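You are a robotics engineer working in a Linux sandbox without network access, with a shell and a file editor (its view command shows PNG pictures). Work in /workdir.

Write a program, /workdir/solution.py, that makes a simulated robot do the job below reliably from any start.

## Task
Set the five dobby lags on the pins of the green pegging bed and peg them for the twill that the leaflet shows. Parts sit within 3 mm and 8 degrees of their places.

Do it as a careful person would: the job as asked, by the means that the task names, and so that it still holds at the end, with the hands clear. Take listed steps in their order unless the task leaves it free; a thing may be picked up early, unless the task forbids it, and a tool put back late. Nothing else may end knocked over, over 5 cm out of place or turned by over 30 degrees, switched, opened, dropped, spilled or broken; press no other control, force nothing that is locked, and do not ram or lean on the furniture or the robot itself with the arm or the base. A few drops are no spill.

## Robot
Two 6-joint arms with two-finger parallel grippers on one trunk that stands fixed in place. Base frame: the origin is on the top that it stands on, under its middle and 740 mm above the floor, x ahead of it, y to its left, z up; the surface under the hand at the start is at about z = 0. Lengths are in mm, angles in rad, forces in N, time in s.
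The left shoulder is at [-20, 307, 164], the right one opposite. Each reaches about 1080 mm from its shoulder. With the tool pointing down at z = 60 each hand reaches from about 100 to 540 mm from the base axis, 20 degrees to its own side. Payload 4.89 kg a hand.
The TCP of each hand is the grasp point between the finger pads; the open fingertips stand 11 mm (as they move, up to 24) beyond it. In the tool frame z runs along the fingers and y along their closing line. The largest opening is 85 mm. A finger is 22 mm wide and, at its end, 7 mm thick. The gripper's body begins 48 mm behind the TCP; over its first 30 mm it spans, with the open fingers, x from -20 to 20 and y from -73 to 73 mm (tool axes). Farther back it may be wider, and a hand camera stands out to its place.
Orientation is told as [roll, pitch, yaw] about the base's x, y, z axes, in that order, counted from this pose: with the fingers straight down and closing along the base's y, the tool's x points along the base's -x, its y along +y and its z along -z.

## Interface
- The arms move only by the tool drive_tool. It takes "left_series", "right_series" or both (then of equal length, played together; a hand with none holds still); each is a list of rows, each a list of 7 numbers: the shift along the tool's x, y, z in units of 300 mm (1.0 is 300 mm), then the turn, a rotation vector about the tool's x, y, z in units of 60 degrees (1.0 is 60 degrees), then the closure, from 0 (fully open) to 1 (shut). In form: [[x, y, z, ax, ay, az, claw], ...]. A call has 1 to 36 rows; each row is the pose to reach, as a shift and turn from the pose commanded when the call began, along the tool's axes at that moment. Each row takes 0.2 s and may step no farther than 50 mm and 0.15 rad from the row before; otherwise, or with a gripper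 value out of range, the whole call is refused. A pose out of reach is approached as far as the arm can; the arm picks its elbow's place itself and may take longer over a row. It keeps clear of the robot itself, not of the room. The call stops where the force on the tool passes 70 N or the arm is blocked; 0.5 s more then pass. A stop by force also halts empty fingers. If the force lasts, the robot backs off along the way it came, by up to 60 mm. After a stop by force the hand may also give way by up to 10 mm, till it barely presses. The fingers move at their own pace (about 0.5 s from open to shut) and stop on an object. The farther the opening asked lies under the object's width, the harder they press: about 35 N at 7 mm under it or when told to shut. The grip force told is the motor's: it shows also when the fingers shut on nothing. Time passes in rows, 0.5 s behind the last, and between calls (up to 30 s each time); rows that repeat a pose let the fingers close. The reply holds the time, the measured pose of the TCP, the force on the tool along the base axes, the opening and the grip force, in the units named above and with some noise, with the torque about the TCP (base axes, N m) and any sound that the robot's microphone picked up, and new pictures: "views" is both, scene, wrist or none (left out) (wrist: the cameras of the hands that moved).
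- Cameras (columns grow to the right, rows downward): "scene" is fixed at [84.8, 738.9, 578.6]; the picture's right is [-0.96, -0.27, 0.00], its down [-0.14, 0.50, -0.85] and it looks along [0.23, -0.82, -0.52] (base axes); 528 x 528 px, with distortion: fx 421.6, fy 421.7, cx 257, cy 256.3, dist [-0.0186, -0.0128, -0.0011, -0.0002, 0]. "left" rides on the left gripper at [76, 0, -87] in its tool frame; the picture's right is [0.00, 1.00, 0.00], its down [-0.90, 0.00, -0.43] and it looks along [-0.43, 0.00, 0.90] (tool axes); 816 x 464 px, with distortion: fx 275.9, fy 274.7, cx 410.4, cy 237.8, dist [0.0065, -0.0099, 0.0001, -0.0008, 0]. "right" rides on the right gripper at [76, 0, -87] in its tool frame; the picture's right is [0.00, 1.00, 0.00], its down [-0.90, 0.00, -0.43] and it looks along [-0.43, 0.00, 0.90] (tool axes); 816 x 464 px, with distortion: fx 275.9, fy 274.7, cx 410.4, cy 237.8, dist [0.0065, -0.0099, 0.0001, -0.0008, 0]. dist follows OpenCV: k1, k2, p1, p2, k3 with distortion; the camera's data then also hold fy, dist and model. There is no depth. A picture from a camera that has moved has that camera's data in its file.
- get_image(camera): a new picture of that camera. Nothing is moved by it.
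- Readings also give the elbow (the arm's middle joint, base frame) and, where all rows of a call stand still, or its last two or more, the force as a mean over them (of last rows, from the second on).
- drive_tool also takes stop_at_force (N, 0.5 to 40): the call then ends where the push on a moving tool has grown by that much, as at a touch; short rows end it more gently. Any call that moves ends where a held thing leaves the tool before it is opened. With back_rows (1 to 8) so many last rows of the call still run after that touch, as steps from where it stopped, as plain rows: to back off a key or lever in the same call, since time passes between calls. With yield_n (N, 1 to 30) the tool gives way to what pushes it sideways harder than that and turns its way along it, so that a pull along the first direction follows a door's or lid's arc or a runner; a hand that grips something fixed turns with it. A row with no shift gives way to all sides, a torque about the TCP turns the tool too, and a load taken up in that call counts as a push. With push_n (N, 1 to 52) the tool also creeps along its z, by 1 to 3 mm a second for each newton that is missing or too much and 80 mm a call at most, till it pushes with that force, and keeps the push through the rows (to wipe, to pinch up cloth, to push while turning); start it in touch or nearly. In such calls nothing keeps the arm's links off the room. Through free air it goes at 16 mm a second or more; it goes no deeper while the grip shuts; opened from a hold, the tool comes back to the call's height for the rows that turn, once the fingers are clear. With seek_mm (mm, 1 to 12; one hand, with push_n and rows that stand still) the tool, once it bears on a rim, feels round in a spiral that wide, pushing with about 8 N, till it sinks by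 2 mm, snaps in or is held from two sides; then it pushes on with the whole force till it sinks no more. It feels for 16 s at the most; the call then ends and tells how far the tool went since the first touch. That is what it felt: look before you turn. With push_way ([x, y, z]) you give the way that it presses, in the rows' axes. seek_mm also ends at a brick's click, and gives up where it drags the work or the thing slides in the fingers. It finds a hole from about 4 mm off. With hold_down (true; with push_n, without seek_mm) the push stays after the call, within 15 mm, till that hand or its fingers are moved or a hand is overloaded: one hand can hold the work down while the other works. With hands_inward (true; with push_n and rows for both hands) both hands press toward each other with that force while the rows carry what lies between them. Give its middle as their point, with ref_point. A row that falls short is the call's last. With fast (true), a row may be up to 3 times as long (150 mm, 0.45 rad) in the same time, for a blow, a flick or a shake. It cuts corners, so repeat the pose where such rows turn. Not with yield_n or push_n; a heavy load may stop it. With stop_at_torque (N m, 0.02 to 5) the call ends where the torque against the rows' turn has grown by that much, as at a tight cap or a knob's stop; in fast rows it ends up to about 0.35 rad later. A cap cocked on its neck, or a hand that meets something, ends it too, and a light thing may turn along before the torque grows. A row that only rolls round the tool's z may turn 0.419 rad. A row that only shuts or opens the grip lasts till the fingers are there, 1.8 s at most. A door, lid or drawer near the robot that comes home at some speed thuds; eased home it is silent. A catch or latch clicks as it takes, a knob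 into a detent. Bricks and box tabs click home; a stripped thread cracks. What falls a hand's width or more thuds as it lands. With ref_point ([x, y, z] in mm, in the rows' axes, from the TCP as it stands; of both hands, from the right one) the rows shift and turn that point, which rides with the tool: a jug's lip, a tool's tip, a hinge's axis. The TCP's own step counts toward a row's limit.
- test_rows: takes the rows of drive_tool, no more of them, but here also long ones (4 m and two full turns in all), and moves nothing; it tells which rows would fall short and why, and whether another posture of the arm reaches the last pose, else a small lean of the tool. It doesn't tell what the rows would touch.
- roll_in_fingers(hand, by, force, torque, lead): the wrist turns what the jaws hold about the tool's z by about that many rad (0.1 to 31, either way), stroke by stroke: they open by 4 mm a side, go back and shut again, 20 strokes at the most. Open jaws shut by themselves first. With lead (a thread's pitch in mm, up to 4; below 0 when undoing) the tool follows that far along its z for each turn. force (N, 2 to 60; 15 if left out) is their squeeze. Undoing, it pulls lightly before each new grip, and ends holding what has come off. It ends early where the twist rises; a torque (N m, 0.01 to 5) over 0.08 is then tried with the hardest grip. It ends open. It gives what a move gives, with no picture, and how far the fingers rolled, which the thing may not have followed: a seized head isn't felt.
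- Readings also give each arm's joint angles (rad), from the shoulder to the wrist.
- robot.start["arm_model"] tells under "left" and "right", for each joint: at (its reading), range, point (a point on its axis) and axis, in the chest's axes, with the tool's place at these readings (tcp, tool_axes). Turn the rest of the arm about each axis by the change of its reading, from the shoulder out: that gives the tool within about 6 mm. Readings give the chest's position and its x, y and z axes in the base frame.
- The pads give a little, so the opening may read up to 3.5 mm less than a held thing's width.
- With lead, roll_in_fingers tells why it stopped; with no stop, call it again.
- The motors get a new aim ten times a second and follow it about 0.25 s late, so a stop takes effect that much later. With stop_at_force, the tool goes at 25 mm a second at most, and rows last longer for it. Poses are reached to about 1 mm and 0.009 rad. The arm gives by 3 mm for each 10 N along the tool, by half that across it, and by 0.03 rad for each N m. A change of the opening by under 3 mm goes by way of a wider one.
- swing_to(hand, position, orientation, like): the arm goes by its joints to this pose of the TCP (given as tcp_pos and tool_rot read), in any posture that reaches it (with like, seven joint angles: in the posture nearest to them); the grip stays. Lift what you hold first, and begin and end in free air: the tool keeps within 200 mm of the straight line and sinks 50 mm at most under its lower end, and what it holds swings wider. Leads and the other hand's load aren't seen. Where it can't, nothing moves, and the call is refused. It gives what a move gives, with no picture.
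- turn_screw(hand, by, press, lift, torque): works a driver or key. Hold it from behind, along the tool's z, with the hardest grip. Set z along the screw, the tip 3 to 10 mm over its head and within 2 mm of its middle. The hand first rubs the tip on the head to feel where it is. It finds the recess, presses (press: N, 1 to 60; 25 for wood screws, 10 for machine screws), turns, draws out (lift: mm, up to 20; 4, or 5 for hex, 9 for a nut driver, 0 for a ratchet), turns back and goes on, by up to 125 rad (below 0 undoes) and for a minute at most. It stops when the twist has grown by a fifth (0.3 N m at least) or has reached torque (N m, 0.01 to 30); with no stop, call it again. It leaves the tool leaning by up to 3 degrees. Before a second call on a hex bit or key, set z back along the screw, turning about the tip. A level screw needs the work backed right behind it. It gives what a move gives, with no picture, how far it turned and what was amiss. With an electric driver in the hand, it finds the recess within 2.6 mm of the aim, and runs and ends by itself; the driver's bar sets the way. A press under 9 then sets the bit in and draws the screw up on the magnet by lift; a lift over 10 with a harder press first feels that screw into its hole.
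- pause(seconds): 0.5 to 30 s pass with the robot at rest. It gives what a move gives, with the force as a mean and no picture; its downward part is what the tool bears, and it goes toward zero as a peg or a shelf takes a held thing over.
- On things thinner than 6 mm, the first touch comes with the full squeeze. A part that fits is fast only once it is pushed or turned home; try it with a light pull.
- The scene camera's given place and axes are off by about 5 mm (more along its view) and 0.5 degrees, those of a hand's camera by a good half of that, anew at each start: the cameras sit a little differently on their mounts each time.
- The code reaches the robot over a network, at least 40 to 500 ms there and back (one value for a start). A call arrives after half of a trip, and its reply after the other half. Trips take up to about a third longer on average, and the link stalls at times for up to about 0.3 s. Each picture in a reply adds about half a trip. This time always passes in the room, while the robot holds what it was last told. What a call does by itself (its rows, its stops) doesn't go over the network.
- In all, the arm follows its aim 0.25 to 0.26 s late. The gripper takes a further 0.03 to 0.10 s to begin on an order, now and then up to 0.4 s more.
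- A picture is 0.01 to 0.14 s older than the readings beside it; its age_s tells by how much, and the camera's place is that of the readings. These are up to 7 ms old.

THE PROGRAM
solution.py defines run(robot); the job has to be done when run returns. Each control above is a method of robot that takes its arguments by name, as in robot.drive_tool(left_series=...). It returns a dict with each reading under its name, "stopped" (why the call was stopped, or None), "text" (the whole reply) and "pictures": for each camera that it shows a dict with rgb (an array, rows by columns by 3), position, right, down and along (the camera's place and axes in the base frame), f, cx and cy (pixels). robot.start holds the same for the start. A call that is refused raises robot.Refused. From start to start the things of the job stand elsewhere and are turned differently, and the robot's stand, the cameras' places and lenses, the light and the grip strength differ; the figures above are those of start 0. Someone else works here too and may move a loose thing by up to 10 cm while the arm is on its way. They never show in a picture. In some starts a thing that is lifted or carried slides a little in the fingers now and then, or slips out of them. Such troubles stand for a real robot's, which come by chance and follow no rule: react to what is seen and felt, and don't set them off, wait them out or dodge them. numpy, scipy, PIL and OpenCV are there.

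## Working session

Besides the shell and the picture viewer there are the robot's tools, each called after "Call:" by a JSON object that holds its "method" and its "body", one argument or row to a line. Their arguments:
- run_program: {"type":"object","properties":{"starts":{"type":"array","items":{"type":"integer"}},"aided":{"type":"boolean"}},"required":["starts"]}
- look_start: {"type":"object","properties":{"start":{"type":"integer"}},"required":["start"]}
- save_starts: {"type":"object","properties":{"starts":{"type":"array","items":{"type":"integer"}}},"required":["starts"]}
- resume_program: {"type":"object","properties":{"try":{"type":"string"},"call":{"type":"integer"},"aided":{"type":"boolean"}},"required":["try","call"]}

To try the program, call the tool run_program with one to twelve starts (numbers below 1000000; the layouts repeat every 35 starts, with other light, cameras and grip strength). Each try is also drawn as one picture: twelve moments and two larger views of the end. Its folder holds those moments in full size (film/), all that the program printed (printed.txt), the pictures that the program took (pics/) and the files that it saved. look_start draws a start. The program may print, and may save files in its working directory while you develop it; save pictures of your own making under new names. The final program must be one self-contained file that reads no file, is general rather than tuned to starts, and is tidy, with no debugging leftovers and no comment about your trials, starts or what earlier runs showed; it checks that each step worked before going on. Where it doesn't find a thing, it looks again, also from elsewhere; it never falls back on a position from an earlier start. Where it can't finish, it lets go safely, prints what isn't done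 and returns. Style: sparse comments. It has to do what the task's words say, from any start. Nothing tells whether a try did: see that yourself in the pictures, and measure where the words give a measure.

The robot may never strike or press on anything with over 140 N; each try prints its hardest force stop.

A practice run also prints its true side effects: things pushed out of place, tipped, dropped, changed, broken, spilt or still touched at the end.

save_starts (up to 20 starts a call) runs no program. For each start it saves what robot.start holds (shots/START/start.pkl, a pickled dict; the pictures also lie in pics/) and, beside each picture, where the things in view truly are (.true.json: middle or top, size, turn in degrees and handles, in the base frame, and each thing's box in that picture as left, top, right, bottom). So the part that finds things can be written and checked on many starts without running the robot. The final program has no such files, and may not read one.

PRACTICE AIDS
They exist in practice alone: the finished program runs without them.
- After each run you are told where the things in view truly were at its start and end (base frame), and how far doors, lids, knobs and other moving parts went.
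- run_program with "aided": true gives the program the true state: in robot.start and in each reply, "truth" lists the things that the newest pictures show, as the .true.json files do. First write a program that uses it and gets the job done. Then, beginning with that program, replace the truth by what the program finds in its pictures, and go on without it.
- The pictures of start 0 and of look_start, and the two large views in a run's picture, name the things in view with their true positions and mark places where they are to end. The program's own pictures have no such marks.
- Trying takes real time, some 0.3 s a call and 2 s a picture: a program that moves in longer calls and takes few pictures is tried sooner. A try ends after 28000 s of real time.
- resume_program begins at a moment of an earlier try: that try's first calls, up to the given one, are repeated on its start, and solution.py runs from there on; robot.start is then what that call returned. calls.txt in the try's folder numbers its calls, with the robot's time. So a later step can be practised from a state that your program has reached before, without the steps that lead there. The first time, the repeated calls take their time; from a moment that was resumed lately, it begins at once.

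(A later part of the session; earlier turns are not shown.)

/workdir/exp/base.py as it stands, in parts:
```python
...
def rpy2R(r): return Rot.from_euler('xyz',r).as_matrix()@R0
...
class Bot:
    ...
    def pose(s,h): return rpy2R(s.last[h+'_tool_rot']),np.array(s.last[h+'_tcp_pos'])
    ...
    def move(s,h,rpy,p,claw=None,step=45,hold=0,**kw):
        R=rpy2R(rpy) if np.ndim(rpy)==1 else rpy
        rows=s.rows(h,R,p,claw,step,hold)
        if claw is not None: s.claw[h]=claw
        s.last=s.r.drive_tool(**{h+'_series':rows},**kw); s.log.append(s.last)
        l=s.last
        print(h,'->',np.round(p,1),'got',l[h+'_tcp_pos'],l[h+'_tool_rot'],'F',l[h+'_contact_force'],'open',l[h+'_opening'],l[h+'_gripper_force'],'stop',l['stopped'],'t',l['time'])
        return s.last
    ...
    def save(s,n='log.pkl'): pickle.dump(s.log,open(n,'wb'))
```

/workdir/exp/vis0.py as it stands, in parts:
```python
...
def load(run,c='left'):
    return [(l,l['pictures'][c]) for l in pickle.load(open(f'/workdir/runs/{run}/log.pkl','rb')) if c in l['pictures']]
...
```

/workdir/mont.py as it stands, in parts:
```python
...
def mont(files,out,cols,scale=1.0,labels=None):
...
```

```bash
cd /workdir; R=$(ls -d runs/* | tail -1); echo $R; cut -c1-190 $R/printed.txt | sed 's/^left -> //' 
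```

```text
runs/006_start0
right -> [ 480 -600  330] got [480.2, -600.6, 329.6] [0.0, 0.0, 0.0] F [0.5, -0.3, -0.2] open 84.8 0.1 stop None t 3.0
[470  50 200] got [470.1, 50.4, 199.5] [-0.003, 0.0, 0.0] F [0.7, 0.1, -0.3] open 0.0 28.1 stop None t 4.5
[470  50  35] got [470.9, 50.0, 35.4] [0.0, 0.003, 0.0] F [-1.0, 0.2, 0.0] open 0.0 27.9 stop None t 6.0
[470  50  15] got [469.4, 50.0, 23.9] [-0.002, 0.002, 0.0] F [-0.4, 0.0, 0.9] open 0.0 28.4 stop stopped in row 8 (left hand): the force on the tool changed by as much as was asked; 
 about the tool's z of: [3.491, -2.443]
chest position: [-0.1, -0.1, 163.9]
chest axes: [[1.0, 0.0, 0.0], [0.0, 1.0, 0.0], [0.0, 0.0, 1.0]]
stopped in row 8 (left hand): the force on the tool changed by as much as was asked; the commanded pose now lies on the row's line, as far along as the tool got
[470  50  80] got [469.4, 49.6, 81.0] [0.005, -0.002, 0.0] F [-0.2, -0.5, -1.0] open 0.0 28.5 stop None t 9.2
[ 400 -100   80] got [401.9, -99.8, 78.9] [0.005, -0.003, 0.0] F [-0.1, 0.4, 0.0] open 0.0 28.3 stop None t 10.7
[ 400 -100   50] got [399.3, -99.9, 49.6] [-0.007, 0.004, 0.0] F [0.0, -0.7, 0.3] open 0.0 28.0 stop None t 11.5
[ 400 -100   30] got [398.5, -100.2, 39.8] [-0.001, 0.0, 0.0] F [0.3, 0.1, 0.4] open 0.0 28.1 stop stopped in row 8 (left hand): the force on the tool changed by as much as was asked
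[ 400 -100  120] got [399.5, -100.2, 119.6] [-0.003, 0.0, 0.0] F [0.8, -0.5, -0.6] open 42.5 0.0 stop None t 14.7
[ 300 -125  110] got [301.5, -125.4, 110.3] [0.0, 0.494, -0.002] F [0.4, -0.6, 0.5] open 42.5 0.2 stop None t 16.3
[ 390 -125  130] got [389.5, -124.5, 129.6] [0.006, -0.496, 0.002] F [0.1, -0.4, -0.3] open 42.5 0.1 stop None t 18.7
[ 350 -170  130] got [349.2, -169.7, 130.9] [0.497, 0.0, 0.0] F [0.0, 0.6, -0.9] open 42.5 0.0 stop None t 20.6
[350 -80 130] got [351.1, -79.9, 129.3] [-0.497, 0.0, -0.004] F [0.1, 0.5, 0.0] open 42.5 0.0 stop None t 23.1
[389.7 176.6 120. ] got [388.5, 176.7, 119.3] [0.0, 0.004, 1.541] F [-0.4, 0.1, 0.2] open 42.5 0.1 stop None t 26.4
[389.7 176.6  60. ] got [389.4, 177.1, 60.5] [0.002, 0.002, 1.541] F [-0.3, 0.0, 0.3] open 42.5 0.2 stop None t 27.4
[389.7 176.6  36. ] got [389.8, 177.1, 36.2] [0.0, 0.002, 1.541] F [-0.8, 0.6, 1.1] open 42.5 0.1 stop None t 28.4
[389.7 176.6  36. ] got [389.9, 175.5, 36.7] [0.002, -0.005, 1.541] F [0.5, -0.2, 2.4] open 23.8 34.7 stop None t 30.0
[389.7 176.6 100. ] got [389.6, 177.4, 99.1] [-0.002, -0.005, 1.541] F [0.4, 0.2, -0.4] open 23.8 34.0 stop None t 31.3
[ 350.4 -125.9  100. ] got [352.0, -128.0, 100.1] [-0.003, 0.002, 1.567] F [-0.8, -0.1, -0.4] open 23.8 34.7 stop None t 34.1
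offset [0, 0]
[ 350.4 -125.9   64. ] got [350.3, -126.4, 65.1] [-0.004, 0.002, 1.558] F [-0.1, -0.4, -0.1] open 23.8 35.4 stop None t 34.9
[ 350.4 -125.9   64. ] got [350.2, -125.2, 64.2] [0.005, 0.005, 1.567] F [-0.2, -0.3, -0.8] open 23.8 34.7 stop None t 36.8
[ 350.4 -125.9   38. ] got [350.5, -125.1, 43.5] [0.003, -0.001, 1.564] F [0.3, 0.8, -0.2] open 23.8 34.1 stop stopped in row 9 (left hand): the force on the tool changed by as much 
[ 350.5 -125.1   64. ] got [349.3, -125.1, 63.8] [-0.005, -0.004, 1.564] F [-0.6, 0.5, -0.1] open 23.8 34.4 stop None t 40.5
offset [1.5, 0]
[ 351.9 -125.9   64. ] got [352.3, -125.5, 64.6] [0.003, -0.002, 1.554] F [0.0, 0.0, 0.0] open 23.8 34.5 stop None t 41.3
[ 351.9 -125.9   64. ] got [352.1, -126.1, 63.8] [0.004, -0.002, 1.564] F [0.7, 0.2, -0.3] open 23.8 34.9 stop None t 42.3
[ 351.9 -125.9   38. ] got [351.3, -126.1, 43.4] [-0.002, 0.002, 1.564] F [-5.0, 2.8, 12.7] open 23.8 34.9 stop None t 44.8
[ 351.3 -126.1   64. ] got [351.2, -125.8, 58.3] [-0.002, 0.002, 1.564] F [0.7, -0.6, -0.6] open 23.8 34.6 stop None t 45.8
offset [0, 1.5]
[ 350.4 -124.4   64. ] got [350.7, -124.8, 64.1] [-0.002, 0.003, 1.564] F [0.0, -0.1, 0.1] open 23.8 34.0 stop None t 46.6
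[ 350.4 -124.4   64. ] got [350.5, -123.9, 63.9] [0.0, -0.007, 1.564] F [-0.2, -0.5, -0.2] open 23.8 34.6 stop None t 47.6
[ 350.4 -124.4   38. ] got [350.4, -125.0, 43.8] [0.0, 0.002, 1.564] F [-1.8, 3.3, 13.3] open 23.8 34.7 stop None t 50.1
[ 350.4 -125.    64. ] got [349.9, -123.8, 58.4] [-0.002, 0.002, 1.564] F [0.1, -0.2, -0.1] open 23.8 35.2 stop None t 50.9
offset [2.5, 0]
[ 352.9 -125.9   64. ] got [353.4, -126.6, 64.2] [0.007, 0.003, 1.555] F [0.5, 0.6, 0.2] open 23.8 34.6 stop None t 51.7
[ 352.9 -125.9   64. ] got [353.3, -126.6, 63.9] [-0.002, 0.002, 1.563] F [0.4, -1.2, 0.3] open 23.8 34.5 stop None t 52.7
[ 352.9 -125.9   38. ] got [351.6, -126.0, 55.1] [0.002, 0.0, 1.562] F [-3.1, -0.3, -0.1] open 23.8 34.5 stop stopped in row 7 (left hand): the force on the tool changed by as much a
[ 351.6 -126.    64. ] got [353.2, -125.6, 63.8] [-0.002, 0.002, 1.564] F [0.2, 0.2, -0.7] open 23.8 34.9 stop None t 55.6
offset [0, 2.5]
[ 350.4 -123.4   64. ] got [349.7, -123.6, 64.7] [0.0, -0.007, 1.564] F [-0.2, -0.8, -0.6] open 23.8 34.9 stop None t 56.4
[ 350.4 -123.4   64. ] got [351.2, -123.5, 64.2] [-0.002, 0.002, 1.564] F [-0.9, 0.6, 0.2] open 23.8 34.2 stop None t 57.4
[ 350.4 -123.4   38. ] got [350.5, -124.9, 43.4] [-0.002, 0.005, 1.564] F [-1.4, 0.4, 13.5] open 23.8 34.7 stop None t 59.9
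[ 350.5 -124.9   64. ] got [349.9, -123.9, 57.9] [0.002, -0.004, 1.564] F [-0.8, -0.2, -0.6] open 23.8 34.4 stop None t 60.8
offset [0, 0]
[ 350.4 -125.9   64. ] got [350.5, -125.7, 63.7] [0.0, -0.004, 1.564] F [0.5, -0.6, -0.5] open 23.8 34.7 stop None t 61.6
[ 350.4 -125.9   64. ] got [350.4, -125.7, 64.6] [-0.002, 0.005, 1.553] F [0.5, -0.2, -1.1] open 23.8 34.2 stop None t 62.6
[ 350.4 -125.9   38. ] got [350.3, -126.2, 43.6] [0.0, 0.0, 1.564] F [-0.1, 0.4, 0.7] open 23.8 34.6 stop stopped in row 9 (left hand): the force on the tool changed by as much as wa
[ 350.3 -126.2   64. ] got [350.2, -126.0, 63.3] [0.0, 0.0, 1.564] F [0.8, 0.5, -0.4] open 23.8 35.1 stop None t 66.2
[ 350.4 -125.9   38. ] got [350.5, -126.2, 43.3] [0.0, 0.0, 1.564] F [-2.0, 2.7, 10.3] open 23.8 34.6 stop None t 68.6
[ 350.5 -126.2   43.3] got [350.4, -126.1, 39.4] [0.0, 0.0, 1.564] F [-0.3, -0.3, 0.6] open 32.0 0.1 stop None t 70.0
[ 350.4 -125.9  110. ] got [350.7, -125.7, 110.3] [0.0, 0.0, 1.564] F [0.2, 0.3, 0.0] open 32.0 0.2 stop None t 71.2
[ 476.4 -160.3  110. ] got [476.6, -160.3, 109.3] [0.003, 0.007, -0.005] F [0.6, -0.5, -0.8] open 32.0 0.0 stop None t 74.3
[ 476.4 -160.3   60. ] got [476.6, -161.2, 60.2] [-0.002, -0.003, -0.002] F [-0.4, 0.7, -0.9] open 32.0 0.0 stop None t 75.3
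[ 476.4 -160.3   40. ] got [476.2, -160.9, 39.0] [0.0, -0.002, 0.007] F [0.1, -0.1, 0.7] open 32.0 0.1 stop None t 76.3
[ 476.2 -160.9   39. ] got [476.4, -160.8, 39.2] [0.0, -0.003, -0.002] F [0.1, 0.3, 0.3] open 12.9 34.7 stop None t 77.4
[ 476.4 -160.3  110. ] got [476.5, -159.3, 110.5] [0.002, 0.003, -0.002] F [-0.4, 0.5, 0.2] open 12.9 34.5 stop None t 78.7
[ 350.3 -140.   110. ] got [350.2, -140.2, 109.3] [0.0, -0.002, -0.002] F [0.5, -0.4, 0.1] open 12.9 34.9 stop None t 80.1
offset [0, 0]
[ 350.3 -140.    76. ] got [350.3, -140.2, 75.9] [0.0, -0.002, -0.002] F [-0.1, 0.1, 0.3] open 12.9 35.2 stop None t 80.9
[ 350.3 -140.    76. ] got [350.1, -140.1, 75.9] [-0.002, 0.003, 0.003] F [-0.1, -0.8, 0.5] open 12.9 34.9 stop None t 81.9
[ 350.3 -140.    52. ] got [350.1, -140.3, 58.0] [-0.004, 0.002, 0.003] F [-2.6, 2.8, 11.5] open 12.9 35.0 stop None t 84.2
[ 350.1 -140.3   76. ] got [350.1, -140.3, 70.5] [0.003, -0.004, -0.002] F [0.1, 0.7, 0.1] open 12.9 34.8 stop None t 85.0
offset [1, 0]
[ 351.3 -140.    76. ] got [351.1, -139.9, 75.7] [0.003, -0.002, -0.002] F [0.5, 0.4, 0.3] open 12.9 34.7 stop None t 85.8
[ 351.3 -140.    76. ] got [352.2, -139.7, 75.7] [0.0, 0.007, -0.001] F [-0.8, 0.8, -1.0] open 12.9 35.0 stop None t 86.8
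[ 351.3 -140.    52. ] got [350.9, -139.4, 58.0] [0.002, -0.004, 0.007] F [-1.9, 3.4, 12.0] open 12.9 34.7 stop None t 89.0
[ 350.9 -139.4   76. ] got [351.0, -140.4, 70.6] [-0.002, 0.003, -0.002] F [0.6, -0.6, -0.1] open 12.9 34.5 stop None t 89.8
offset [0, 1]
[ 350.3 -139.    76. ] got [349.9, -138.7, 76.4] [0.0, -0.003, -0.002] F [-0.2, -0.7, 0.1] open 12.9 35.0 stop None t 90.6
[ 350.3 -139.    76. ] got [350.0, -138.7, 75.8] [-0.002, 0.005, -0.002] F [0.5, 0.4, 0.0] open 12.9 34.1 stop None t 91.7
[ 350.3 -139.    52. ] got [350.8, -139.4, 57.8] [0.0, -0.004, -0.002] F [-0.2, -0.2, 1.3] open 12.9 35.0 stop stopped in row 8 (left hand): the force on the tool changed by as much 
[ 350.8 -139.4   76. ] got [350.5, -139.3, 75.9] [0.0, -0.004, -0.002] F [-0.1, 1.1, -0.5] open 12.9 34.7 stop None t 95.1
offset [2, 0]
[ 352.3 -140.    76. ] got [352.5, -139.6, 75.6] [-0.002, 0.005, 0.007] F [-0.3, -0.2, -0.8] open 12.9 34.3 stop None t 95.9
[ 352.3 -140.    76. ] got [352.5, -139.9, 76.7] [0.0, -0.004, -0.002] F [-0.2, -0.2, -0.2] open 12.9 35.0 stop None t 96.9
[ 352.3 -140.    52. ] got [351.0, -140.1, 58.0] [0.004, 0.003, -0.002] F [-0.7, -0.4, 0.4] open 12.9 35.0 stop stopped in row 9 (left hand): the force on the tool changed by as much
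[ 351.  -140.1   76. ] got [351.7, -140.3, 75.8] [0.004, 0.002, -0.002] F [0.2, -0.7, 0.1] open 12.9 34.4 stop None t 100.5
offset [0, 2]
[ 350.3 -138.    76. ] got [350.0, -138.1, 75.8] [-0.005, 0.0, 0.007] F [0.2, -0.2, 0.0] open 12.9 34.9 stop None t 101.3
[ 350.3 -138.    76. ] got [351.2, -137.9, 75.8] [-0.005, 0.0, -0.002] F [0.9, -0.3, -0.2] open 12.9 35.0 stop None t 102.3
[ 350.3 -138.    52. ] got [350.6, -138.9, 57.8] [0.0, 0.0, -0.002] F [-1.3, -0.4, 12.8] open 12.9 35.0 stop None t 104.6
[ 350.6 -138.9   76. ] got [350.2, -138.8, 70.2] [0.004, 0.002, -0.001] F [0.6, 0.7, -0.2] open 12.9 34.8 stop None t 105.4
offset [0, 0]
[ 350.3 -140.    76. ] got [350.2, -139.5, 75.9] [0.004, 0.002, -0.001] F [0.8, -1.0, -0.6] open 12.9 35.0 stop None t 106.2
[ 350.3 -140.    76. ] got [350.2, -139.5, 75.9] [-0.004, -0.009, 0.007] F [0.1, -0.2, 0.3] open 12.9 34.9 stop None t 107.2
[ 350.3 -140.    52. ] got [350.5, -140.3, 58.1] [-0.003, 0.0, -0.002] F [-1.9, 2.8, 12.9] open 12.9 34.3 stop None t 109.5
[ 350.5 -140.3   76. ] got [350.9, -141.4, 70.1] [0.005, 0.002, -0.002] F [0.1, -0.4, -0.1] open 12.9 35.1 stop None t 110.3
[ 350.3 -140.    52. ] got [349.7, -139.8, 57.9] [0.0, -0.002, -0.002] F [-1.9, 0.6, 14.2] open 12.9 35.2 stop None t 112.3
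[ 349.7 -139.8   57.9] got [349.6, -139.6, 55.7] [0.0, -0.002, -0.002] F [0.0, -1.0, 7.1] open 25.6 0.2 stop None t 113.8
[ 350.3 -140.   110. ] got [350.7, -138.3, 106.2] [-0.004, 0.007, -0.002] F [0.2, -0.4, 0.3] open 25.6 0.1 stop None t 115.0
```

```bash
cd /workdir; python3 - <<'E'
import sys; sys.path[:0]=['/workdir','/workdir/exp']
from vis0 import *; from mont import mont
L=load('006_start0'); print(len(L)); print([(i,l['left_tcp_pos'][2]) for i,(l,p) in enumerate(L)])
I=[7,8,9,21,23,24]
mont([L[i][1]['rgb'][...,::-1].copy() for i in I],'tmp/m.png',2,1.1,I)
E
cat > exp/e4.py <<'E'
def run(robot):
    b=Bot(robot)
    b.move('left',[0,0,0],[400,100,200])
    def rel(d,w=(0,0,0),quiet=False):
        row=[d[0]/300,d[1]/300,d[2]/300,*[x/(np.pi/3) for x in w],0]
        r=robot.drive_tool(left_series=[row])
        return r['left_tcp_pos']+r['left_tool_rot']
    for ax in (2,0):
        w=np.zeros(3); w[ax]=.002
        print('axis',ax,[rel([0,0,0],w)[3+ax] for k in range(12)]); print('back',[rel([0,0,0],-w)[3+ax] for k in range(12)])
        o=[]
        for k in range(8):
            w2=np.zeros(3); w2[ax]=.03
            rel([0,0,0],w2); o.append(rel([0,0,0],w-w2)[3+ax])
        print('via',o); rel([0,0,0],-8*w)
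        o=[]
        for k in range(8):
            rel([0,0,-10]); o.append(rel([0,0,10],w)[3+ax])
        print('with shift',o); rel([0,0,0],-8*w)
    o=[]
    for k in range(10):
        rel([0,0,-10]); o.append(rel([0,.25,10])[:3])
    print(o)
    for k in range(3):
        r=robot.swing_to(hand='left',position=[400+k*20.3,100.4,200],orientation=[0,0,.3*k+.004]); print(r['left_tcp_pos'],r['left_tool_rot'],r['time'])
    r=robot.swing_to(hand='left',position=[440.6,100.4,200],orientation=[0,0,.604]); print(r['left_tcp_pos'],r['left_tool_rot'],r['time']); print(r['text'][-300:])
E
cat exp/base.py exp/e4.py > solution.py
```

```text
31
[(0, 110.3), (1, 129.6), (2, 130.9), (3, 129.3), (4, 119.3), (5, 36.2), (6, 36.7), (7, 99.1), (8, 64.2), (9, 43.5), (10, 63.8), (11, 43.4), (12, 63.9), (13, 43.8), (14, 63.9), (15, 55.1), (16, 64.2), (17, 43.4), (18, 64.6), (19, 43.6), (20, 110.3), (21, 39.0), (22, 39.2), (23, 110.5), (24, 75.9), (25, 75.7), (26, 75.8), (27, 76.7), (28, 75.8), (29, 75.9), (30, 106.2)]
```

View /workdir/tmp/m.png

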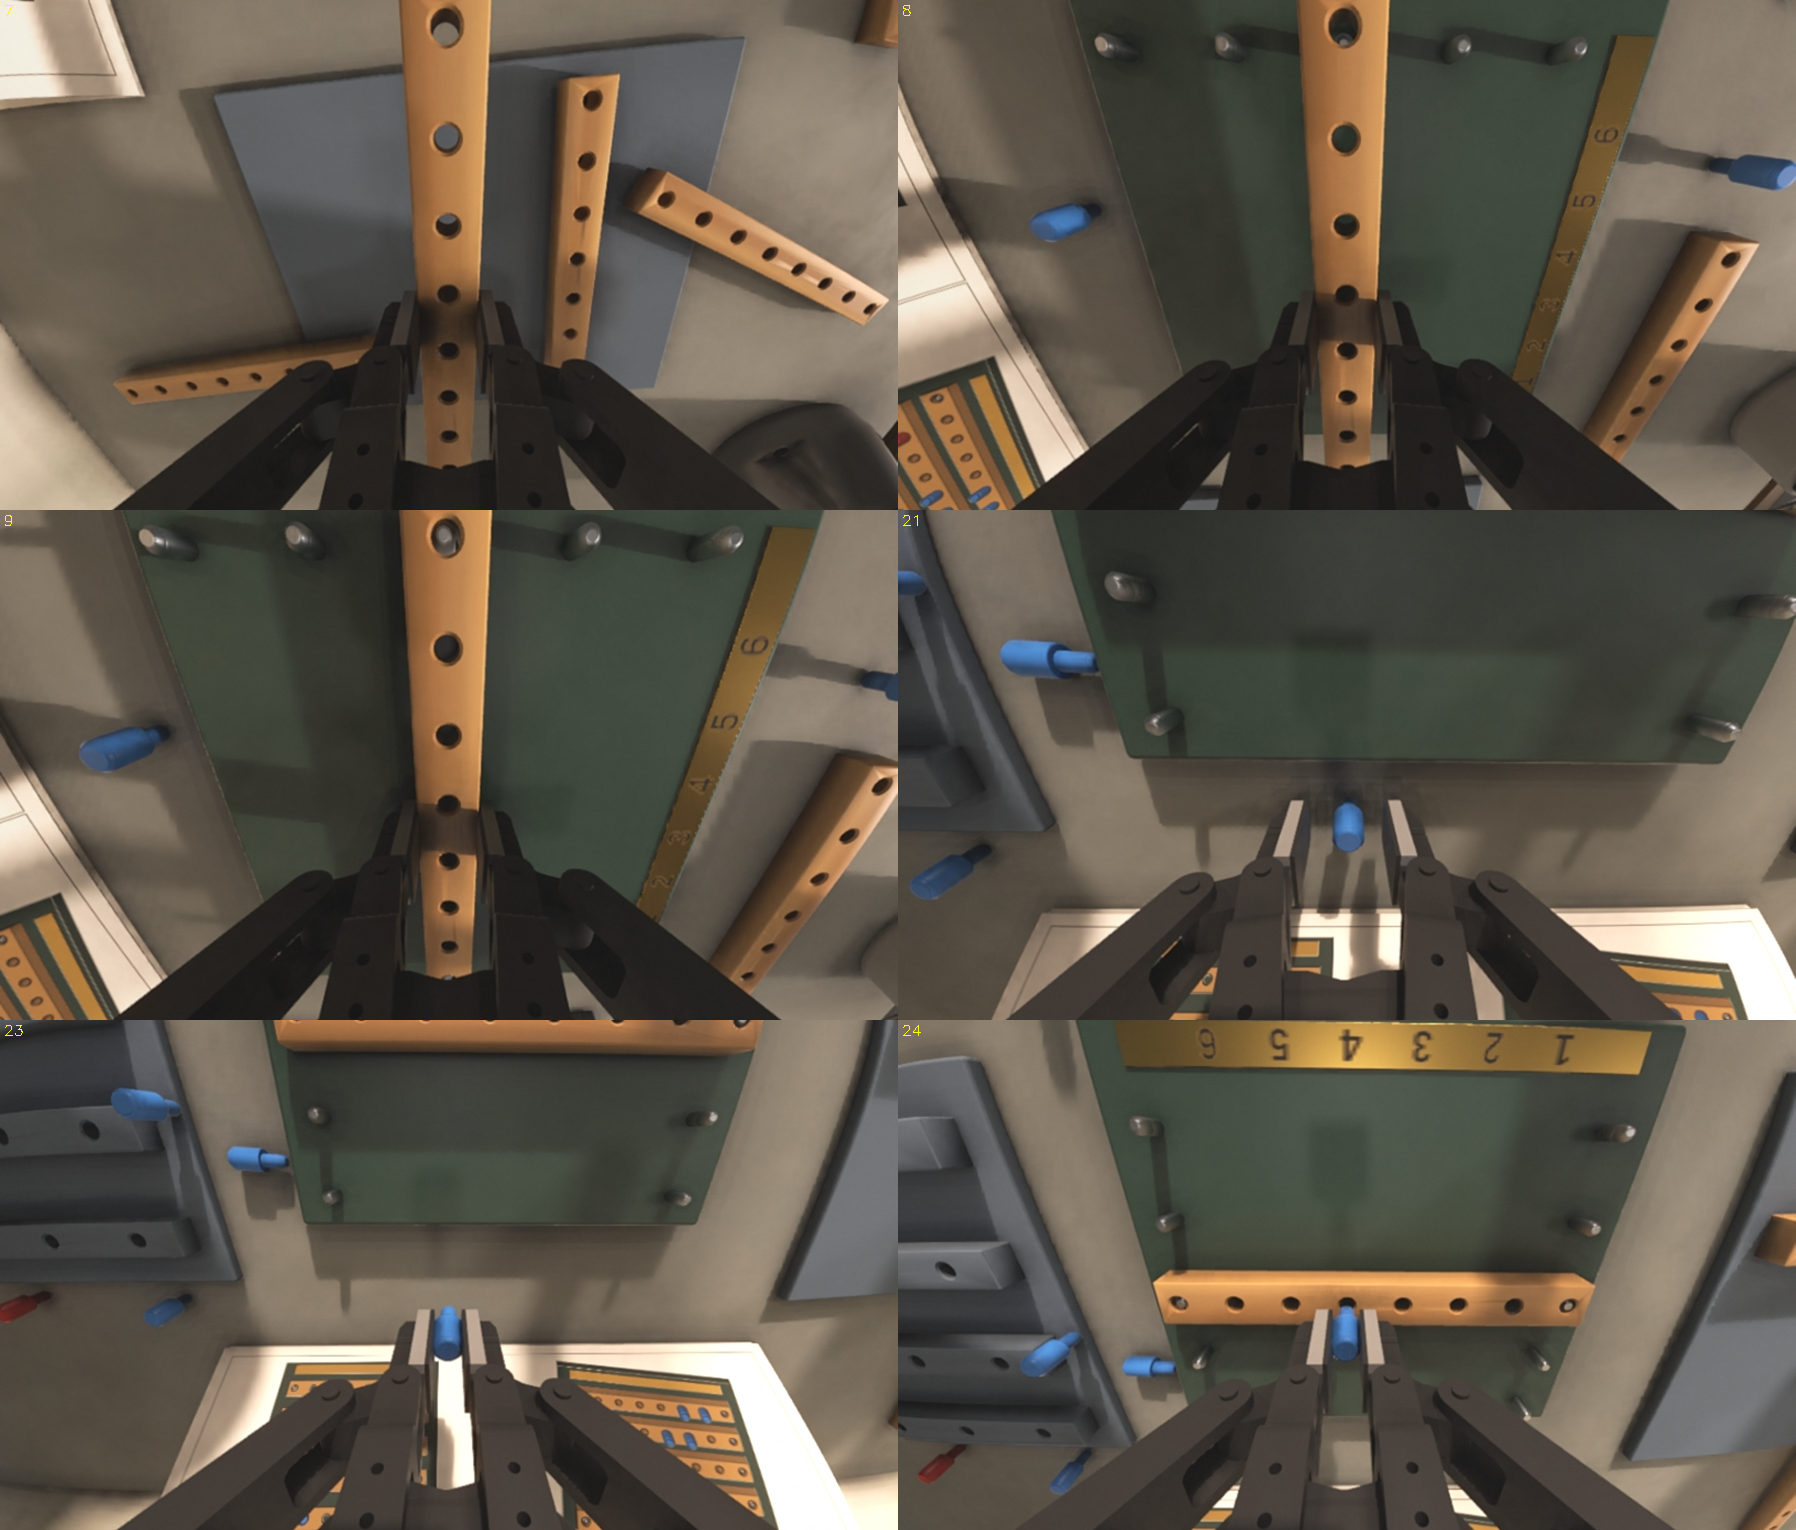

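Call:
{"method": "run_program", "body": {
  "starts": [0]
}}

```text
start 0: the program ran to its end; ended at 117 s after 141 calls; force stops 0; side effects: none; picture: runs/007_start0/film.png
truly, at the start (base frame, mm): pegging bed middle [340.0, -125.0, 16.0], turned -90.0 degrees; wooden lag middle [156.0, -38.0, 8.0], turned 88.0 degrees; wooden lag middle [313.0, 194.0, 17.0], turned -86.0 degrees; wooden lag middle [390.0, 177.0, 17.0], turned 88.0 degrees; wooden lag middle [185.0, 188.0, 14.0], turned 154.0 degrees; wooden lag middle [548.0, 273.0, 14.0], turned -169.0 degrees; blue dobby peg middle [163.0, -256.0, 16.0], turned -2.0 degrees; blue dobby peg middle [436.0, -523.0, 6.0], turned -179.0 degrees; blue dobby peg middle [208.0, -437.0, 16.0], turned 78.0 degrees; blue dobby peg middle [506.0, -351.0, 16.0], turned -53.0 degrees; red dobby peg middle [212.0, -370.0, 16.0], turned -112.0 degrees; blue dobby peg middle [167.0, -181.0, 16.0], turned -78.0 degrees; blue dobby peg middle [385.0, -307.0, 25.0], turned 82.0 degrees; blue dobby peg middle [462.0, -547.0, 16.0], turned 16.0 degrees; blue dobby peg middle [398.0, -512.0, 16.0], turned -32.0 degrees; red dobby peg middle [503.0, -458.0, 16.0], turned 157.0 degrees
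truly, at the end (base frame, mm): pegging bed middle [340.0, -125.0, 16.0], turned -90.0 degrees; wooden lag middle [156.0, -38.0, 8.0], turned 88.0 degrees; wooden lag middle [313.0, 194.0, 17.0], turned -86.0 degrees; wooden lag middle [390.0, 177.0, 17.0], turned 88.0 degrees; wooden lag middle [185.0, 188.0, 14.0], turned 154.0 degrees; wooden lag middle [548.0, 273.0, 14.0], turned -169.0 degrees; blue dobby peg middle [163.0, -256.0, 16.0], turned -2.0 degrees; blue dobby peg middle [436.0, -523.0, 6.0], turned -179.0 degrees; blue dobby peg middle [208.0, -437.0, 16.0], turned 78.0 degrees; blue dobby peg middle [506.0, -351.0, 16.0], turned -53.0 degrees; red dobby peg middle [212.0, -370.0, 16.0], turned -112.0 degrees; blue dobby peg middle [167.0, -181.0, 16.0], turned -78.0 degrees; blue dobby peg middle [385.0, -307.0, 25.0], turned 82.0 degrees; blue dobby peg middle [462.0, -547.0, 16.0], turned 16.0 degrees; blue dobby peg middle [398.0, -512.0, 16.0], turned -32.0 degrees; red dobby peg middle [503.0, -458.0, 16.0], turned 157.0 degrees
left -> [400 100 200] got [400.6, 99.5, 199.3] [0.0, 0.0, 0.002] F [-0.5, -0.2, 0.1] open 85.1 0.1 stop None t 2.6
axis 2 [0.0, 0.0, -0.009, -0.009, -0.009, -0.009, -0.009, -0.017, -0.017, -0.016, -0.017, -0.026]
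back [-0.026, -0.016, -0.016, -0.018, -0.016, -0.008, -0.007, -0.007, -0.007, -0.007, 0.0, 0.0]
via [-0.002, -0.005, -0.007, -0.007, -0.014, -0.016, -0.011, -0.016]
with shift [0.0, 0.0, -0.008, -0.008, -0.008, -0.008, -0.008, -0.017]
axis 0 [0.0, 0.0, 0.0, -0.009, -0.009, -0.009, -0.009, -0.009, -0.017, -0.017, -0.017, -0.017]
back [-0.017, -0.017, -0.017, -0.017, -0.017, -0.009, -0.009, -0.009, -0.009, 0.0, 0.0, 0.0]
via [0.0, -0.004, -0.007, -0.011, -0.01, -0.01, -0.019, -0.014]
with shift [-0.005, -0.005, -0.005, -0.005, -0.005, -0.014, -0.014, -0.014]
[[399.2, 100.1, 200.4], [399.2, 100.1, 200.2], [399.7, 100.0, 200.4], [399.9, 100.2, 200.3], [399.7, 100.5, 200.2], [400.2, 100.5, 200.0], [400.0, 100.5, 200.5], [399.8, 101.2, 200.2], [399.7, 101.5, 200.3], [400.0, 101.5, 200.5]]
[400.1, 100.6, 199.6] [-0.002, 0.003, 0.0] 113.5
[419.9, 100.6, 200.3] [0.0, 0.0, 0.307] 114.6
[440.8, 100.3, 199.9] [0.002, 0.004, 0.602] 115.7
[440.7, 100.3, 200.0] [0.002, 0.002, 0.6] 116.5
2, -0.6, -0.5]
right_wrist_torque: [0.0, 0.03, 0.02]
right_opening: 84.8
right_gripper_force: 0.1
right_joint angles: [-1.82, -0.71, 0.0, 2.14, 1.429, 1.571, -1.82]
right_elbow: [134.6, -153.5, 482.7]
chest position: [-0.1, -0.1, 163.9]
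chest axes: [[1.0, 0.0, 0.0], [0.0, 1.0, 0.0], [0.0, 0.0, 1.0]]
```

```bash
cd /workdir; grep -h -o '{"name": "p[^}]*}' shots/{18,24,30,33}/pics/*.true.json | grep -v bed | cut -c1-170 | sort -u | head; python3 - <<'E'
import pickle,numpy as np,sys
sys.path.insert(0,'exp')
from base import *
rows=[]
for s in range(35):
    d=pickle.load(open(f'shots/{s}/start.pkl','rb'))
    for h in('left','right'):
        p=d['pictures'][h]; R=rpy2R(d[h+'_tool_rot']); c=R.T@(p['position']-d[h+'_tcp_pos']); a=R.T@p['along']
        rows.append([*c,*a,p['f'],p['cx'],p['cy'],*p['dist'][:2],*p['rgb'].shape[:2]])
rows=np.array(rows); np.set_printoptions(suppress=True,precision=3,linewidth=150); print(rows.min(0)); print(rows.max(0))
E
cat > exp/kin0.py <<'E'
import numpy as np
SIDE={'left':1,'right':-1}; Z=np.array([0,0,1.])
def base(h): return np.array([60.,420*SIDE[h],164.])
def frames(h,q):
    s=SIDE[h]; q=np.asarray(q,float); c=lambda a:np.cos(a)[...,None]; n=lambda a:np.sin(a)[...,None]
    th=-s*q[...,0]; u=c(th)*[1,0,0]+n(th)*[0,1,0]; w=s*(n(th)*[1,0,0]-c(th)*[0,1,0])
    e=425*(n(q[...,1])*u+c(q[...,1])*Z); a=q[...,1]+q[...,2]; f=e+392*(n(a)*u+c(a)*Z); ph=a-q[...,3]
    a5=c(ph)*u-n(ph)*Z; dn=-n(ph)*u-c(ph)*Z; tz=n(q[...,4])*dn+c(q[...,4])*w
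    tx=-c(q[...,5])*a5+s*n(q[...,5])*np.cross(tz,a5)
    W=base(h)+f+134*w+100*a5
    return dict(w=w,e=e,f=f,a5=a5,W=W,R=np.stack([tx,np.cross(tz,tx),tz],-1),p=W+242*tz)
def ik(h,R,p):
    s=SIDE[h]; tz=R[...,2]; d=p-242*tz-base(h); rho=np.hypot(d[...,0],d[...,1])
    with np.errstate(invalid='ignore'):
        th=np.arctan2(d[...,1],d[...,0])+s*np.arcsin(134/rho)
        c,n=np.cos(th)[...,None],np.sin(th)[...,None]; u=c*[1,0,0]+n*[0,1,0]; w=s*(n*[1,0,0]-c*[0,1,0])
        dot=lambda a,b:(a*b).sum(-1)
        q5=np.arccos(dot(tz,w)); ph=np.arctan2(-dot(tz,u),-tz[...,2]); a5=np.cos(ph)[...,None]*u-np.sin(ph)[...,None]*Z
        f=d-100*a5; r,z=dot(f,u),f[...,2]; q3=np.arccos((r*r+z*z-425**2-392**2)/(2*425*392))
        q1=np.arctan2(r,z)-np.arctan2(392*np.sin(q3),425+392*np.cos(q3))
        q6=np.arctan2(s*dot(R[...,0],np.cross(tz,a5)),-dot(R[...,0],a5))
    return np.stack([-s*th,q1,q3,q1+q3-ph,q5,q6],-1)
E
python3 - <<'E'
import sys; sys.path[:0]=['/workdir/exp']
from base import *; from kin0 import *
for l in pickle.load(open('/workdir/runs/006_start0/log.pkl','rb'))[7:13]:
  for h in SIDE:
    q=np.delete(l[h+'_joint angles'],2); R=rpy2R(l[h+'_tool_rot']); p=np.array(l[h+'_tcp_pos']); F=frames(h,q)
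    print(h,(F['p']-p).round(1),np.abs(F['R']-R).max().round(3),(ik(h,R,p)-q).round(3))
E
cat > exp/e5.py <<'E'
import re
def run(robot):
    b=Bot(robot); V=dict(views='wrist',hold=1)
    b.move('right',[0,0,0],[450,-450,300])
    for p in ([360,-400,130],[300,-380,130],[420,-380,130]): b.move('right',[0,0,0],p,**V)
    b.move('right',[0,0,1.57],[340,-360,130],**V)
    b.move('right',[0,0,0],[420,-330,330]);
    b.move('left',[0,-.9,0],[430,-90,260],**V); b.move('left',[0,-.7,0],[470,-100,200],**V)
    b.move('left',[0,0,0],[400,0,300]); b.move('left',[0,.7,0],[280,0,200],**V); b.move('left',[0,.5,.5],[250,130,200],**V)
    b.move('left',[0,0,0],[420,100,330]); 
    for yaw in (0,1.57):
        b.move('right',[0,0,yaw],[420,-230,330]); b.move('left',[0,-1.1,-1.57],[420,-10,330],**V)
    b.move('left',[0,0,0],[420,100,330]); b.move('left',[0,0,.3],[480,420,400]); b.move('right',[0,0,0],[400,-250,200])
    rng=np.random.default_rng(0); out=[]
    def probe(h,R,p):
        Rc,pc=b.pose(h); d=Rc.T@(p-pc); w=Rot.from_matrix(Rc.T@R).as_rotvec()
        rows=[[*(d*k/300),*(w*min(1,3*k)/(np.pi/3)),0] for k in np.arange(1,37)/36]
        t=robot.test_rows(**{h+'_series':[[float(x) for x in r] for r in rows]})['text']
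        out.append((h,Rc,pc,R,p,t,{k:b.last[k+'_joint angles'] for k in('left','right')}))
    for k in range(500):
        lean=rng.uniform(0,.9)*(rng.random()<.6); a=rng.uniform(0,6.3)
        R=Rot.from_rotvec([lean*np.cos(a),lean*np.sin(a),0]).as_matrix()@rpy2R([0,0,rng.uniform(-2.5,2.5)])
        c=[[60,-420],[0,0],[60,420],[480,420]][[0,0,1,1,2,3][k%6]]
        probe('right',R,np.array([*(c+rng.normal(0,50,2)),rng.uniform(20,150) if k%6<5 else rng.uniform(100,400)]))
    print(out[0][5]); print(out[2][5])
    pickle.dump(out,open('probe.pkl','wb')); b.save()
E
cat exp/base.py exp/e5.py > solution.py
```

```text
{"name": "peg plan leaflet", "centre": [533.0, -8.0, 133.0], "size": [420.0, 193.0, 265.0], "yaw": -93.0, "tilt": 0, "foot_top_z": [0.0, 265.0], "box": [191, 111, 333, 20
{"name": "peg plan leaflet", "centre": [533.0, -8.0, 133.0], "size": [420.0, 193.0, 265.0], "yaw": -93.0, "tilt": 0, "foot_top_z": [0.0, 265.0], "box": [62, 56, 789, 320]
{"name": "peg plan leaflet", "centre": [533.0, -8.0, 133.0], "size": [420.0, 193.0, 265.0], "yaw": -93.0, "tilt": 0, "foot_top_z": [0.0, 265.0], "box": [663, 126, 855, 30
{"name": "peg plan leaflet", "centre": [624.0, -108.0, 133.0], "size": [420.0, 193.0, 265.0], "yaw": -91.0, "tilt": 0, "foot_top_z": [0.0, 265.0], "box": [106, 211, 553, 
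{"name": "peg plan leaflet", "centre": [624.0, -108.0, 133.0], "size": [420.0, 193.0, 265.0], "yaw": -91.0, "tilt": 0, "foot_top_z": [0.0, 265.0], "box": [200, 103, 337, 
{"name": "peg plan leaflet", "centre": [624.0, -108.0, 133.0], "size": [420.0, 193.0, 265.0], "yaw": -91.0, "tilt": 0, "foot_top_z": [0.0, 265.0], "box": [598, 331, 853, 
{"name": "peg plan leaflet", "centre": [637.0, -139.0, 133.0], "size": [420.0, 193.0, 265.0], "yaw": -91.0, "tilt": 0, "foot_top_z": [0.0, 265.0], "box": [-33, 85, 445, 3
{"name": "peg plan leaflet", "centre": [637.0, -139.0, 133.0], "size": [420.0, 193.0, 265.0], "yaw": -91.0, "tilt": 0, "foot_top_z": [0.0, 265.0], "box": [203, 101, 337, 
{"name": "peg plan leaflet", "centre": [637.0, -139.0, 133.0], "size": [420.0, 193.0, 265.0], "yaw": -91.0, "tilt": 0, "foot_top_z": [0.0, 265.0], "box": [453, 223, 857, 
{"name": "peg plan leaflet", "centre": [644.0, -13.0, 133.0], "size": [420.0, 193.0, 265.0], "yaw": -89.0, "tilt": 0, "foot_top_z": [0.0, 265.0], "box": [-30, 80, 737, 43
[ 75.3    -0.7   -86.7    -0.432  -0.003   0.902 275.9   410.4   237.8     0.006  -0.01  464.    816.   ]
[ 77.2     0.7   -83.5    -0.428   0.002   0.904 275.9   410.4   237.8     0.006  -0.01  464.    816.   ]
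left [-0.9 -0.4  0. ] 0.001 [-0.001  0.    -0.     0.001  0.001 -0.001]
right [-0.2  0.3 -0.2] 0.0 [-0.     0.001 -0.001 -0.    -0.    -0.   ]
left [ 0.1 -0.6  0.1] 0.002 [-0.001 -0.     0.    -0.002 -0.    -0.001]
right [ 0.1 -0.1  0.8] 0.001 [ 0.     0.001  0.001 -0.    -0.     0.   ]
left [ 0.4 -0.1  0.4] 0.002 [ 0.    -0.     0.002  0.002 -0.    -0.001]
right [-0.3  0.2 -0.3] 0.0 [ 0.     0.001 -0.001 -0.001 -0.     0.   ]
left [-0.9  0.1 -1. ] 0.002 [-0.001 -0.    -0.002 -0.001  0.001  0.001]
right [ 0.2 -0.   0.8] 0.001 [-0.     0.001  0.001 -0.    -0.    -0.   ]
left [-0.3  0.1 -0.4] 0.001 [-0.    -0.    -0.001 -0.     0.     0.   ]
right [-0.2  0.2 -0.3] 0.0 [-0.     0.001 -0.001 -0.001 -0.    -0.   ]
left [-0.5 -0.2  0.5] 0.001 [-0.     0.001 -0.001 -0.001  0.001 -0.001]
right [-0.3  0.2 -0.2] 0.0 [ 0.     0.001 -0.001 -0.    -0.     0.   ]
```

Call:
{"method": "run_program", "body": {
  "starts": [0]
}}

```text
start 0: the program ran to its end; ended at 94 s after 519 calls; force stops 0; side effects: none; picture: runs/008_start0/film.png
truly, at the start (base frame, mm): pegging bed middle [340.0, -125.0, 16.0], turned -90.0 degrees; wooden lag middle [156.0, -38.0, 8.0], turned 88.0 degrees; wooden lag middle [313.0, 194.0, 17.0], turned -86.0 degrees; wooden lag middle [390.0, 177.0, 17.0], turned 88.0 degrees; wooden lag middle [185.0, 188.0, 14.0], turned 154.0 degrees; wooden lag middle [548.0, 273.0, 14.0], turned -169.0 degrees; blue dobby peg middle [163.0, -256.0, 16.0], turned -2.0 degrees; blue dobby peg middle [436.0, -523.0, 6.0], turned -179.0 degrees; blue dobby peg middle [208.0, -437.0, 16.0], turned 78.0 degrees; blue dobby peg middle [506.0, -351.0, 16.0], turned -53.0 degrees; red dobby peg middle [212.0, -370.0, 16.0], turned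 -112.0 degrees; blue dobby peg middle [167.0, -181.0, 16.0], turned -78.0 degrees; blue dobby peg middle [385.0, -307.0, 25.0], turned 82.0 degrees; blue dobby peg middle [462.0, -547.0, 16.0], turned 16.0 degrees; blue dobby peg middle [398.0, -512.0, 16.0], turned -32.0 degrees; red dobby peg middle [503.0, -458.0, 16.0], turned 157.0 degrees
truly, at the end (base frame, mm): pegging bed middle [340.0, -125.0, 16.0], turned -90.0 degrees; wooden lag middle [313.0, 194.0, 17.0], turned -86.0 degrees; wooden lag middle [390.0, 177.0, 17.0], turned 88.0 degrees; wooden lag middle [185.0, 188.0, 14.0], turned 154.0 degrees; wooden lag middle [548.0, 273.0, 14.0], turned -169.0 degrees; blue dobby peg middle [163.0, -256.0, 16.0], turned -2.0 degrees; blue dobby peg middle [436.0, -523.0, 6.0], turned -179.0 degrees; blue dobby peg middle [208.0, -437.0, 16.0], turned 78.0 degrees; blue dobby peg middle [506.0, -351.0, 16.0], turned -53.0 degrees; red dobby peg middle [212.0, -370.0, 16.0], turned -112.0 degrees; blue dobby peg middle [167.0, -181.0, 16.0], turned -78.0 degrees; blue dobby peg middle [385.0, -307.0, 25.0], turned 82.0 degrees; blue dobby peg middle [462.0, -547.0, 16.0], turned 16.0 degrees; blue dobby peg middle [398.0, -512.0, 16.0], turned -32.0 degrees; red dobby peg middle [503.0, -458.0, 16.0], turned 157.0 degrees; blue dobby peg middle [412.0, -269.0, 6.0], turned 176.0 degrees
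3, 0.0] open 84.8 0.1 stop None t 7.0
right -> [ 420 -380  130] got [418.8, -378.9, 130.7] [0.0, 0.0, 0.0] F [-0.1, 0.0, 1.3] open 84.8 0.1 stop None t 9.3
right -> [ 340 -360  130] got [340.2, -359.4, 129.5] [-0.002, 0.002, 1.567] F [0.5, -0.8, -0.6] open 84.8 0.1 stop None t 13.3
right -> [ 420 -330  330] got [420.9, -330.9, 330.4] [0.005, 0.0, 0.0] F [0.3, 0.1, 0.0] open 84.8 0.0 stop None t 16.4
left -> [430 -90 260] got [429.8, -89.5, 260.9] [-0.007, -0.901, 0.003] F [0.2, -0.2, -0.2] open 85.1 0.1 stop None t 18.6
left -> [ 470 -100  200] got [468.8, -100.5, 198.9] [0.011, -0.702, -0.004] F [-0.1, -0.2, -0.6] open 85.1 0.0 stop None t 19.9
left -> [400   0 300] got [401.8, 1.5, 301.2] [-0.005, -0.002, 0.0] F [0.4, -0.6, 0.8] open 85.1 0.1 stop None t 21.7
left -> [280   0 200] got [279.7, -0.7, 199.5] [0.0, 0.703, -0.002] F [0.0, -0.3, -0.1] open 85.1 0.1 stop None t 23.7
left -> [250 130 200] got [248.5, 129.3, 200.5] [0.0, 0.499, 0.502] F [0.0, -0.2, 0.2] open 85.1 0.1 stop None t 25.4
left -> [420 100 330] got [420.7, 100.3, 330.5] [-0.002, 0.004, -0.002] F [0.1, -0.7, 0.9] open 85.1 0.1 stop None t 27.4
right -> [ 420 -230  330] got [420.0, -228.6, 329.8] [-0.007, 0.002, 0.002] F [0.0, -0.3, 0.0] open 84.8 0.1 stop None t 28.6
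left -> [420 -10 330] got [421.6, -9.4, 329.1] [0.004, -1.094, -1.571] F [-0.8, -0.3, 0.7] open 85.1 0.1 stop None t 32.2
right -> [ 420 -230  330] got [420.4, -230.0, 329.4] [0.002, 0.002, 1.565] F [-0.8, 0.6, 1.1] open 84.8 0.1 stop None t 35.2
left -> [420 -10 330] got [418.9, -9.8, 330.1] [0.007, -1.103, -1.574] F [0.0, 0.2, -0.2] open 85.1 0.1 stop None t 36.2
left -> [420 100 330] got [420.6, 100.3, 329.9] [0.0, 0.005, -0.002] F [0.1, 0.3, -0.2] open 85.1 0.0 stop None t 39.7
left -> [480 420 400] got [482.0, 420.0, 399.5] [0.0, 0.002, 0.299] F [-1.0, 0.0, 0.3] open 85.1 0.0 stop None t 42.1
right -> [ 400 -250  200] got [399.8, -250.7, 200.1] [0.0, 0.002, -0.002] F [-1.0, -0.7, -0.3] open 84.8 0.1 stop None t 45.1
right hand would fall short: row 14, 15, 16, 17, 18, 19, 20, 21, 22, 23, 24, 25, 26, 27, 28, 29, 30, 31, 32, 33, 34, 35, 36 (row 14: the arm would meet the robot's body; short by 6.0 mm and 0.0 rad; no clear posture reaches the last pose from here)
right hand would fall short: row 11, 12, 13, 14, 15, 16, 17, 18, 19, 20, 21, 22, 23, 24, 25, 26, 27, 28, 29, 30, 31, 32, 33, 34, 35, 36 (row 11: the arm would meet the robot's body; short by 4.0 mm and 0.017 rad; no clear posture reaches the last pose from here)
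```

```bash
cd /workdir; python3 - <<'E'
import sys,re,collections; sys.path[:0]=['/workdir','/workdir/exp']
from vis0 import *; from mont import mont
L=load('008_start0'); Rr=load('008_start0','right')
mont([l[1]['rgb'][...,::-1].copy() for l in Rr[:2]+L],'tmp/m.png',2,1.0,range(20))
o=pickle.load(open('runs/008_start0/probe.pkl','rb'))
print(collections.Counter(re.sub(r'[\d.]+(, \d+)*','N',x[5]) for x in o).most_common(20))
E
```

```text
[("right hand would fall short: row N (row N: the arm would meet the robot's body; short by N mm and N rad; no clear posture reaches the last pose from here)", 228), ('right hand would fall short: row N (row N: the arm would meet the other arm; short by N mm and N rad; no clear posture reaches the last pose from here)', 84), ('right hand would fall short: row N (row N: joint N at its end (N is at the shoulder); short by N mm and N rad; no clear posture reaches the last pose from here)', 47), ('every row is in reach', 33), ("right hand would fall short: row N (row N: the arm would meet the robot's body; short by N mm and N rad; no clear posture reaches the last pose from here; it does with the tool turned by [-NNN] rad about the base axes)", 14), ("right hand would fall short: row N (row N: the arm would meet the robot's body; short by N mm and N rad; another posture of the arm reaches the last pose)", 12), ("right hand would fall short: row N (row N: the arm would meet the robot's body; short by N mm and N rad; no clear posture reaches the last pose from here; it does with the tool turned by [NNN] rad about the base axes)", 12), ('right hand would fall short: row N (row N: joint N at its end (N is at the shoulder); short by N mm and N rad; no clear posture reaches the last pose from here; it does with the tool turned by [NNN] rad about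 the base axes)', 8), ('right hand would fall short: row N (row N: the arm would meet the other arm; short by N mm and N rad; no clear posture reaches the last pose from here; it does with the tool turned by [N, -NN] rad about the base axes)', 8), ("right hand would fall short: row N (row N: the arm would meet the robot's body; short by N mm and N rad; no clear posture reaches the last pose from here; it does with the tool turned by [N, -NN] rad about the base axes)", 7), ("right hand would fall short: row N (row N: the arm would meet the robot's body; short by N mm and N rad; no clear posture reaches the last pose from here; it does with the tool turned by [-N, -NN] rad about the base axes)", 7), ('right hand would fall short: row N (row N: joint N at its end (N is at the shoulder); short by N mm and N rad; no clear posture reaches the last pose from here; it does with the tool turned by [N, -NN] rad about the base axes)', 7), ("right hand would fall short: row N (row N: the arm would meet the robot's body; short by N mm and N rad; no clear posture reaches the last pose from here; it does with the tool turned by [-NN, -N] rad about the base axes)", 6), ("right hand would fall short: row N (row N: the arm would meet the robot's body; short by N mm and N rad; no clear posture reaches the last pose from here; it does with the tool turned by [NN, -N] rad about the base axes)", 5), ("right hand would fall short: row N (row N: the arm would meet the robot's body; short by N mm and N rad; no clear posture reaches the last pose from here; it does with the tool turned by [-N, -N, -N] rad about the base axes)", 3), ("right hand would fall short: row N (row N: the arm would meet the robot's body; short by N mm and N rad; no clear posture reaches the last pose from here; it does with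 the tool turned by [N, -N, -N] rad about the base axes)", 3), ('right hand would fall short: row N (row N: joint N at its end (N is at the shoulder); short by N mm and N rad; no clear posture reaches the last pose from here; it does with the tool turned by [N, -N, -N] rad about the base axes)', 3), ('right hand would fall short: row N (row N: the arm would meet the other arm; short by N mm and N rad; no clear posture reaches the last pose from here; it does with the tool turned by [NNN] rad about the base axes)', 3), ('right hand would fall short: row N (row N: the arm would meet the other arm; short by N mm and N rad; no clear posture reaches the last pose from here; it does with the tool turned by [NN, -N] rad about the base axes)', 3), ('right hand would fall short: row N (row N: joint N at its end (N is at the shoulder); short by N mm and N rad; another posture of the arm reaches the last pose)', 3)]
```

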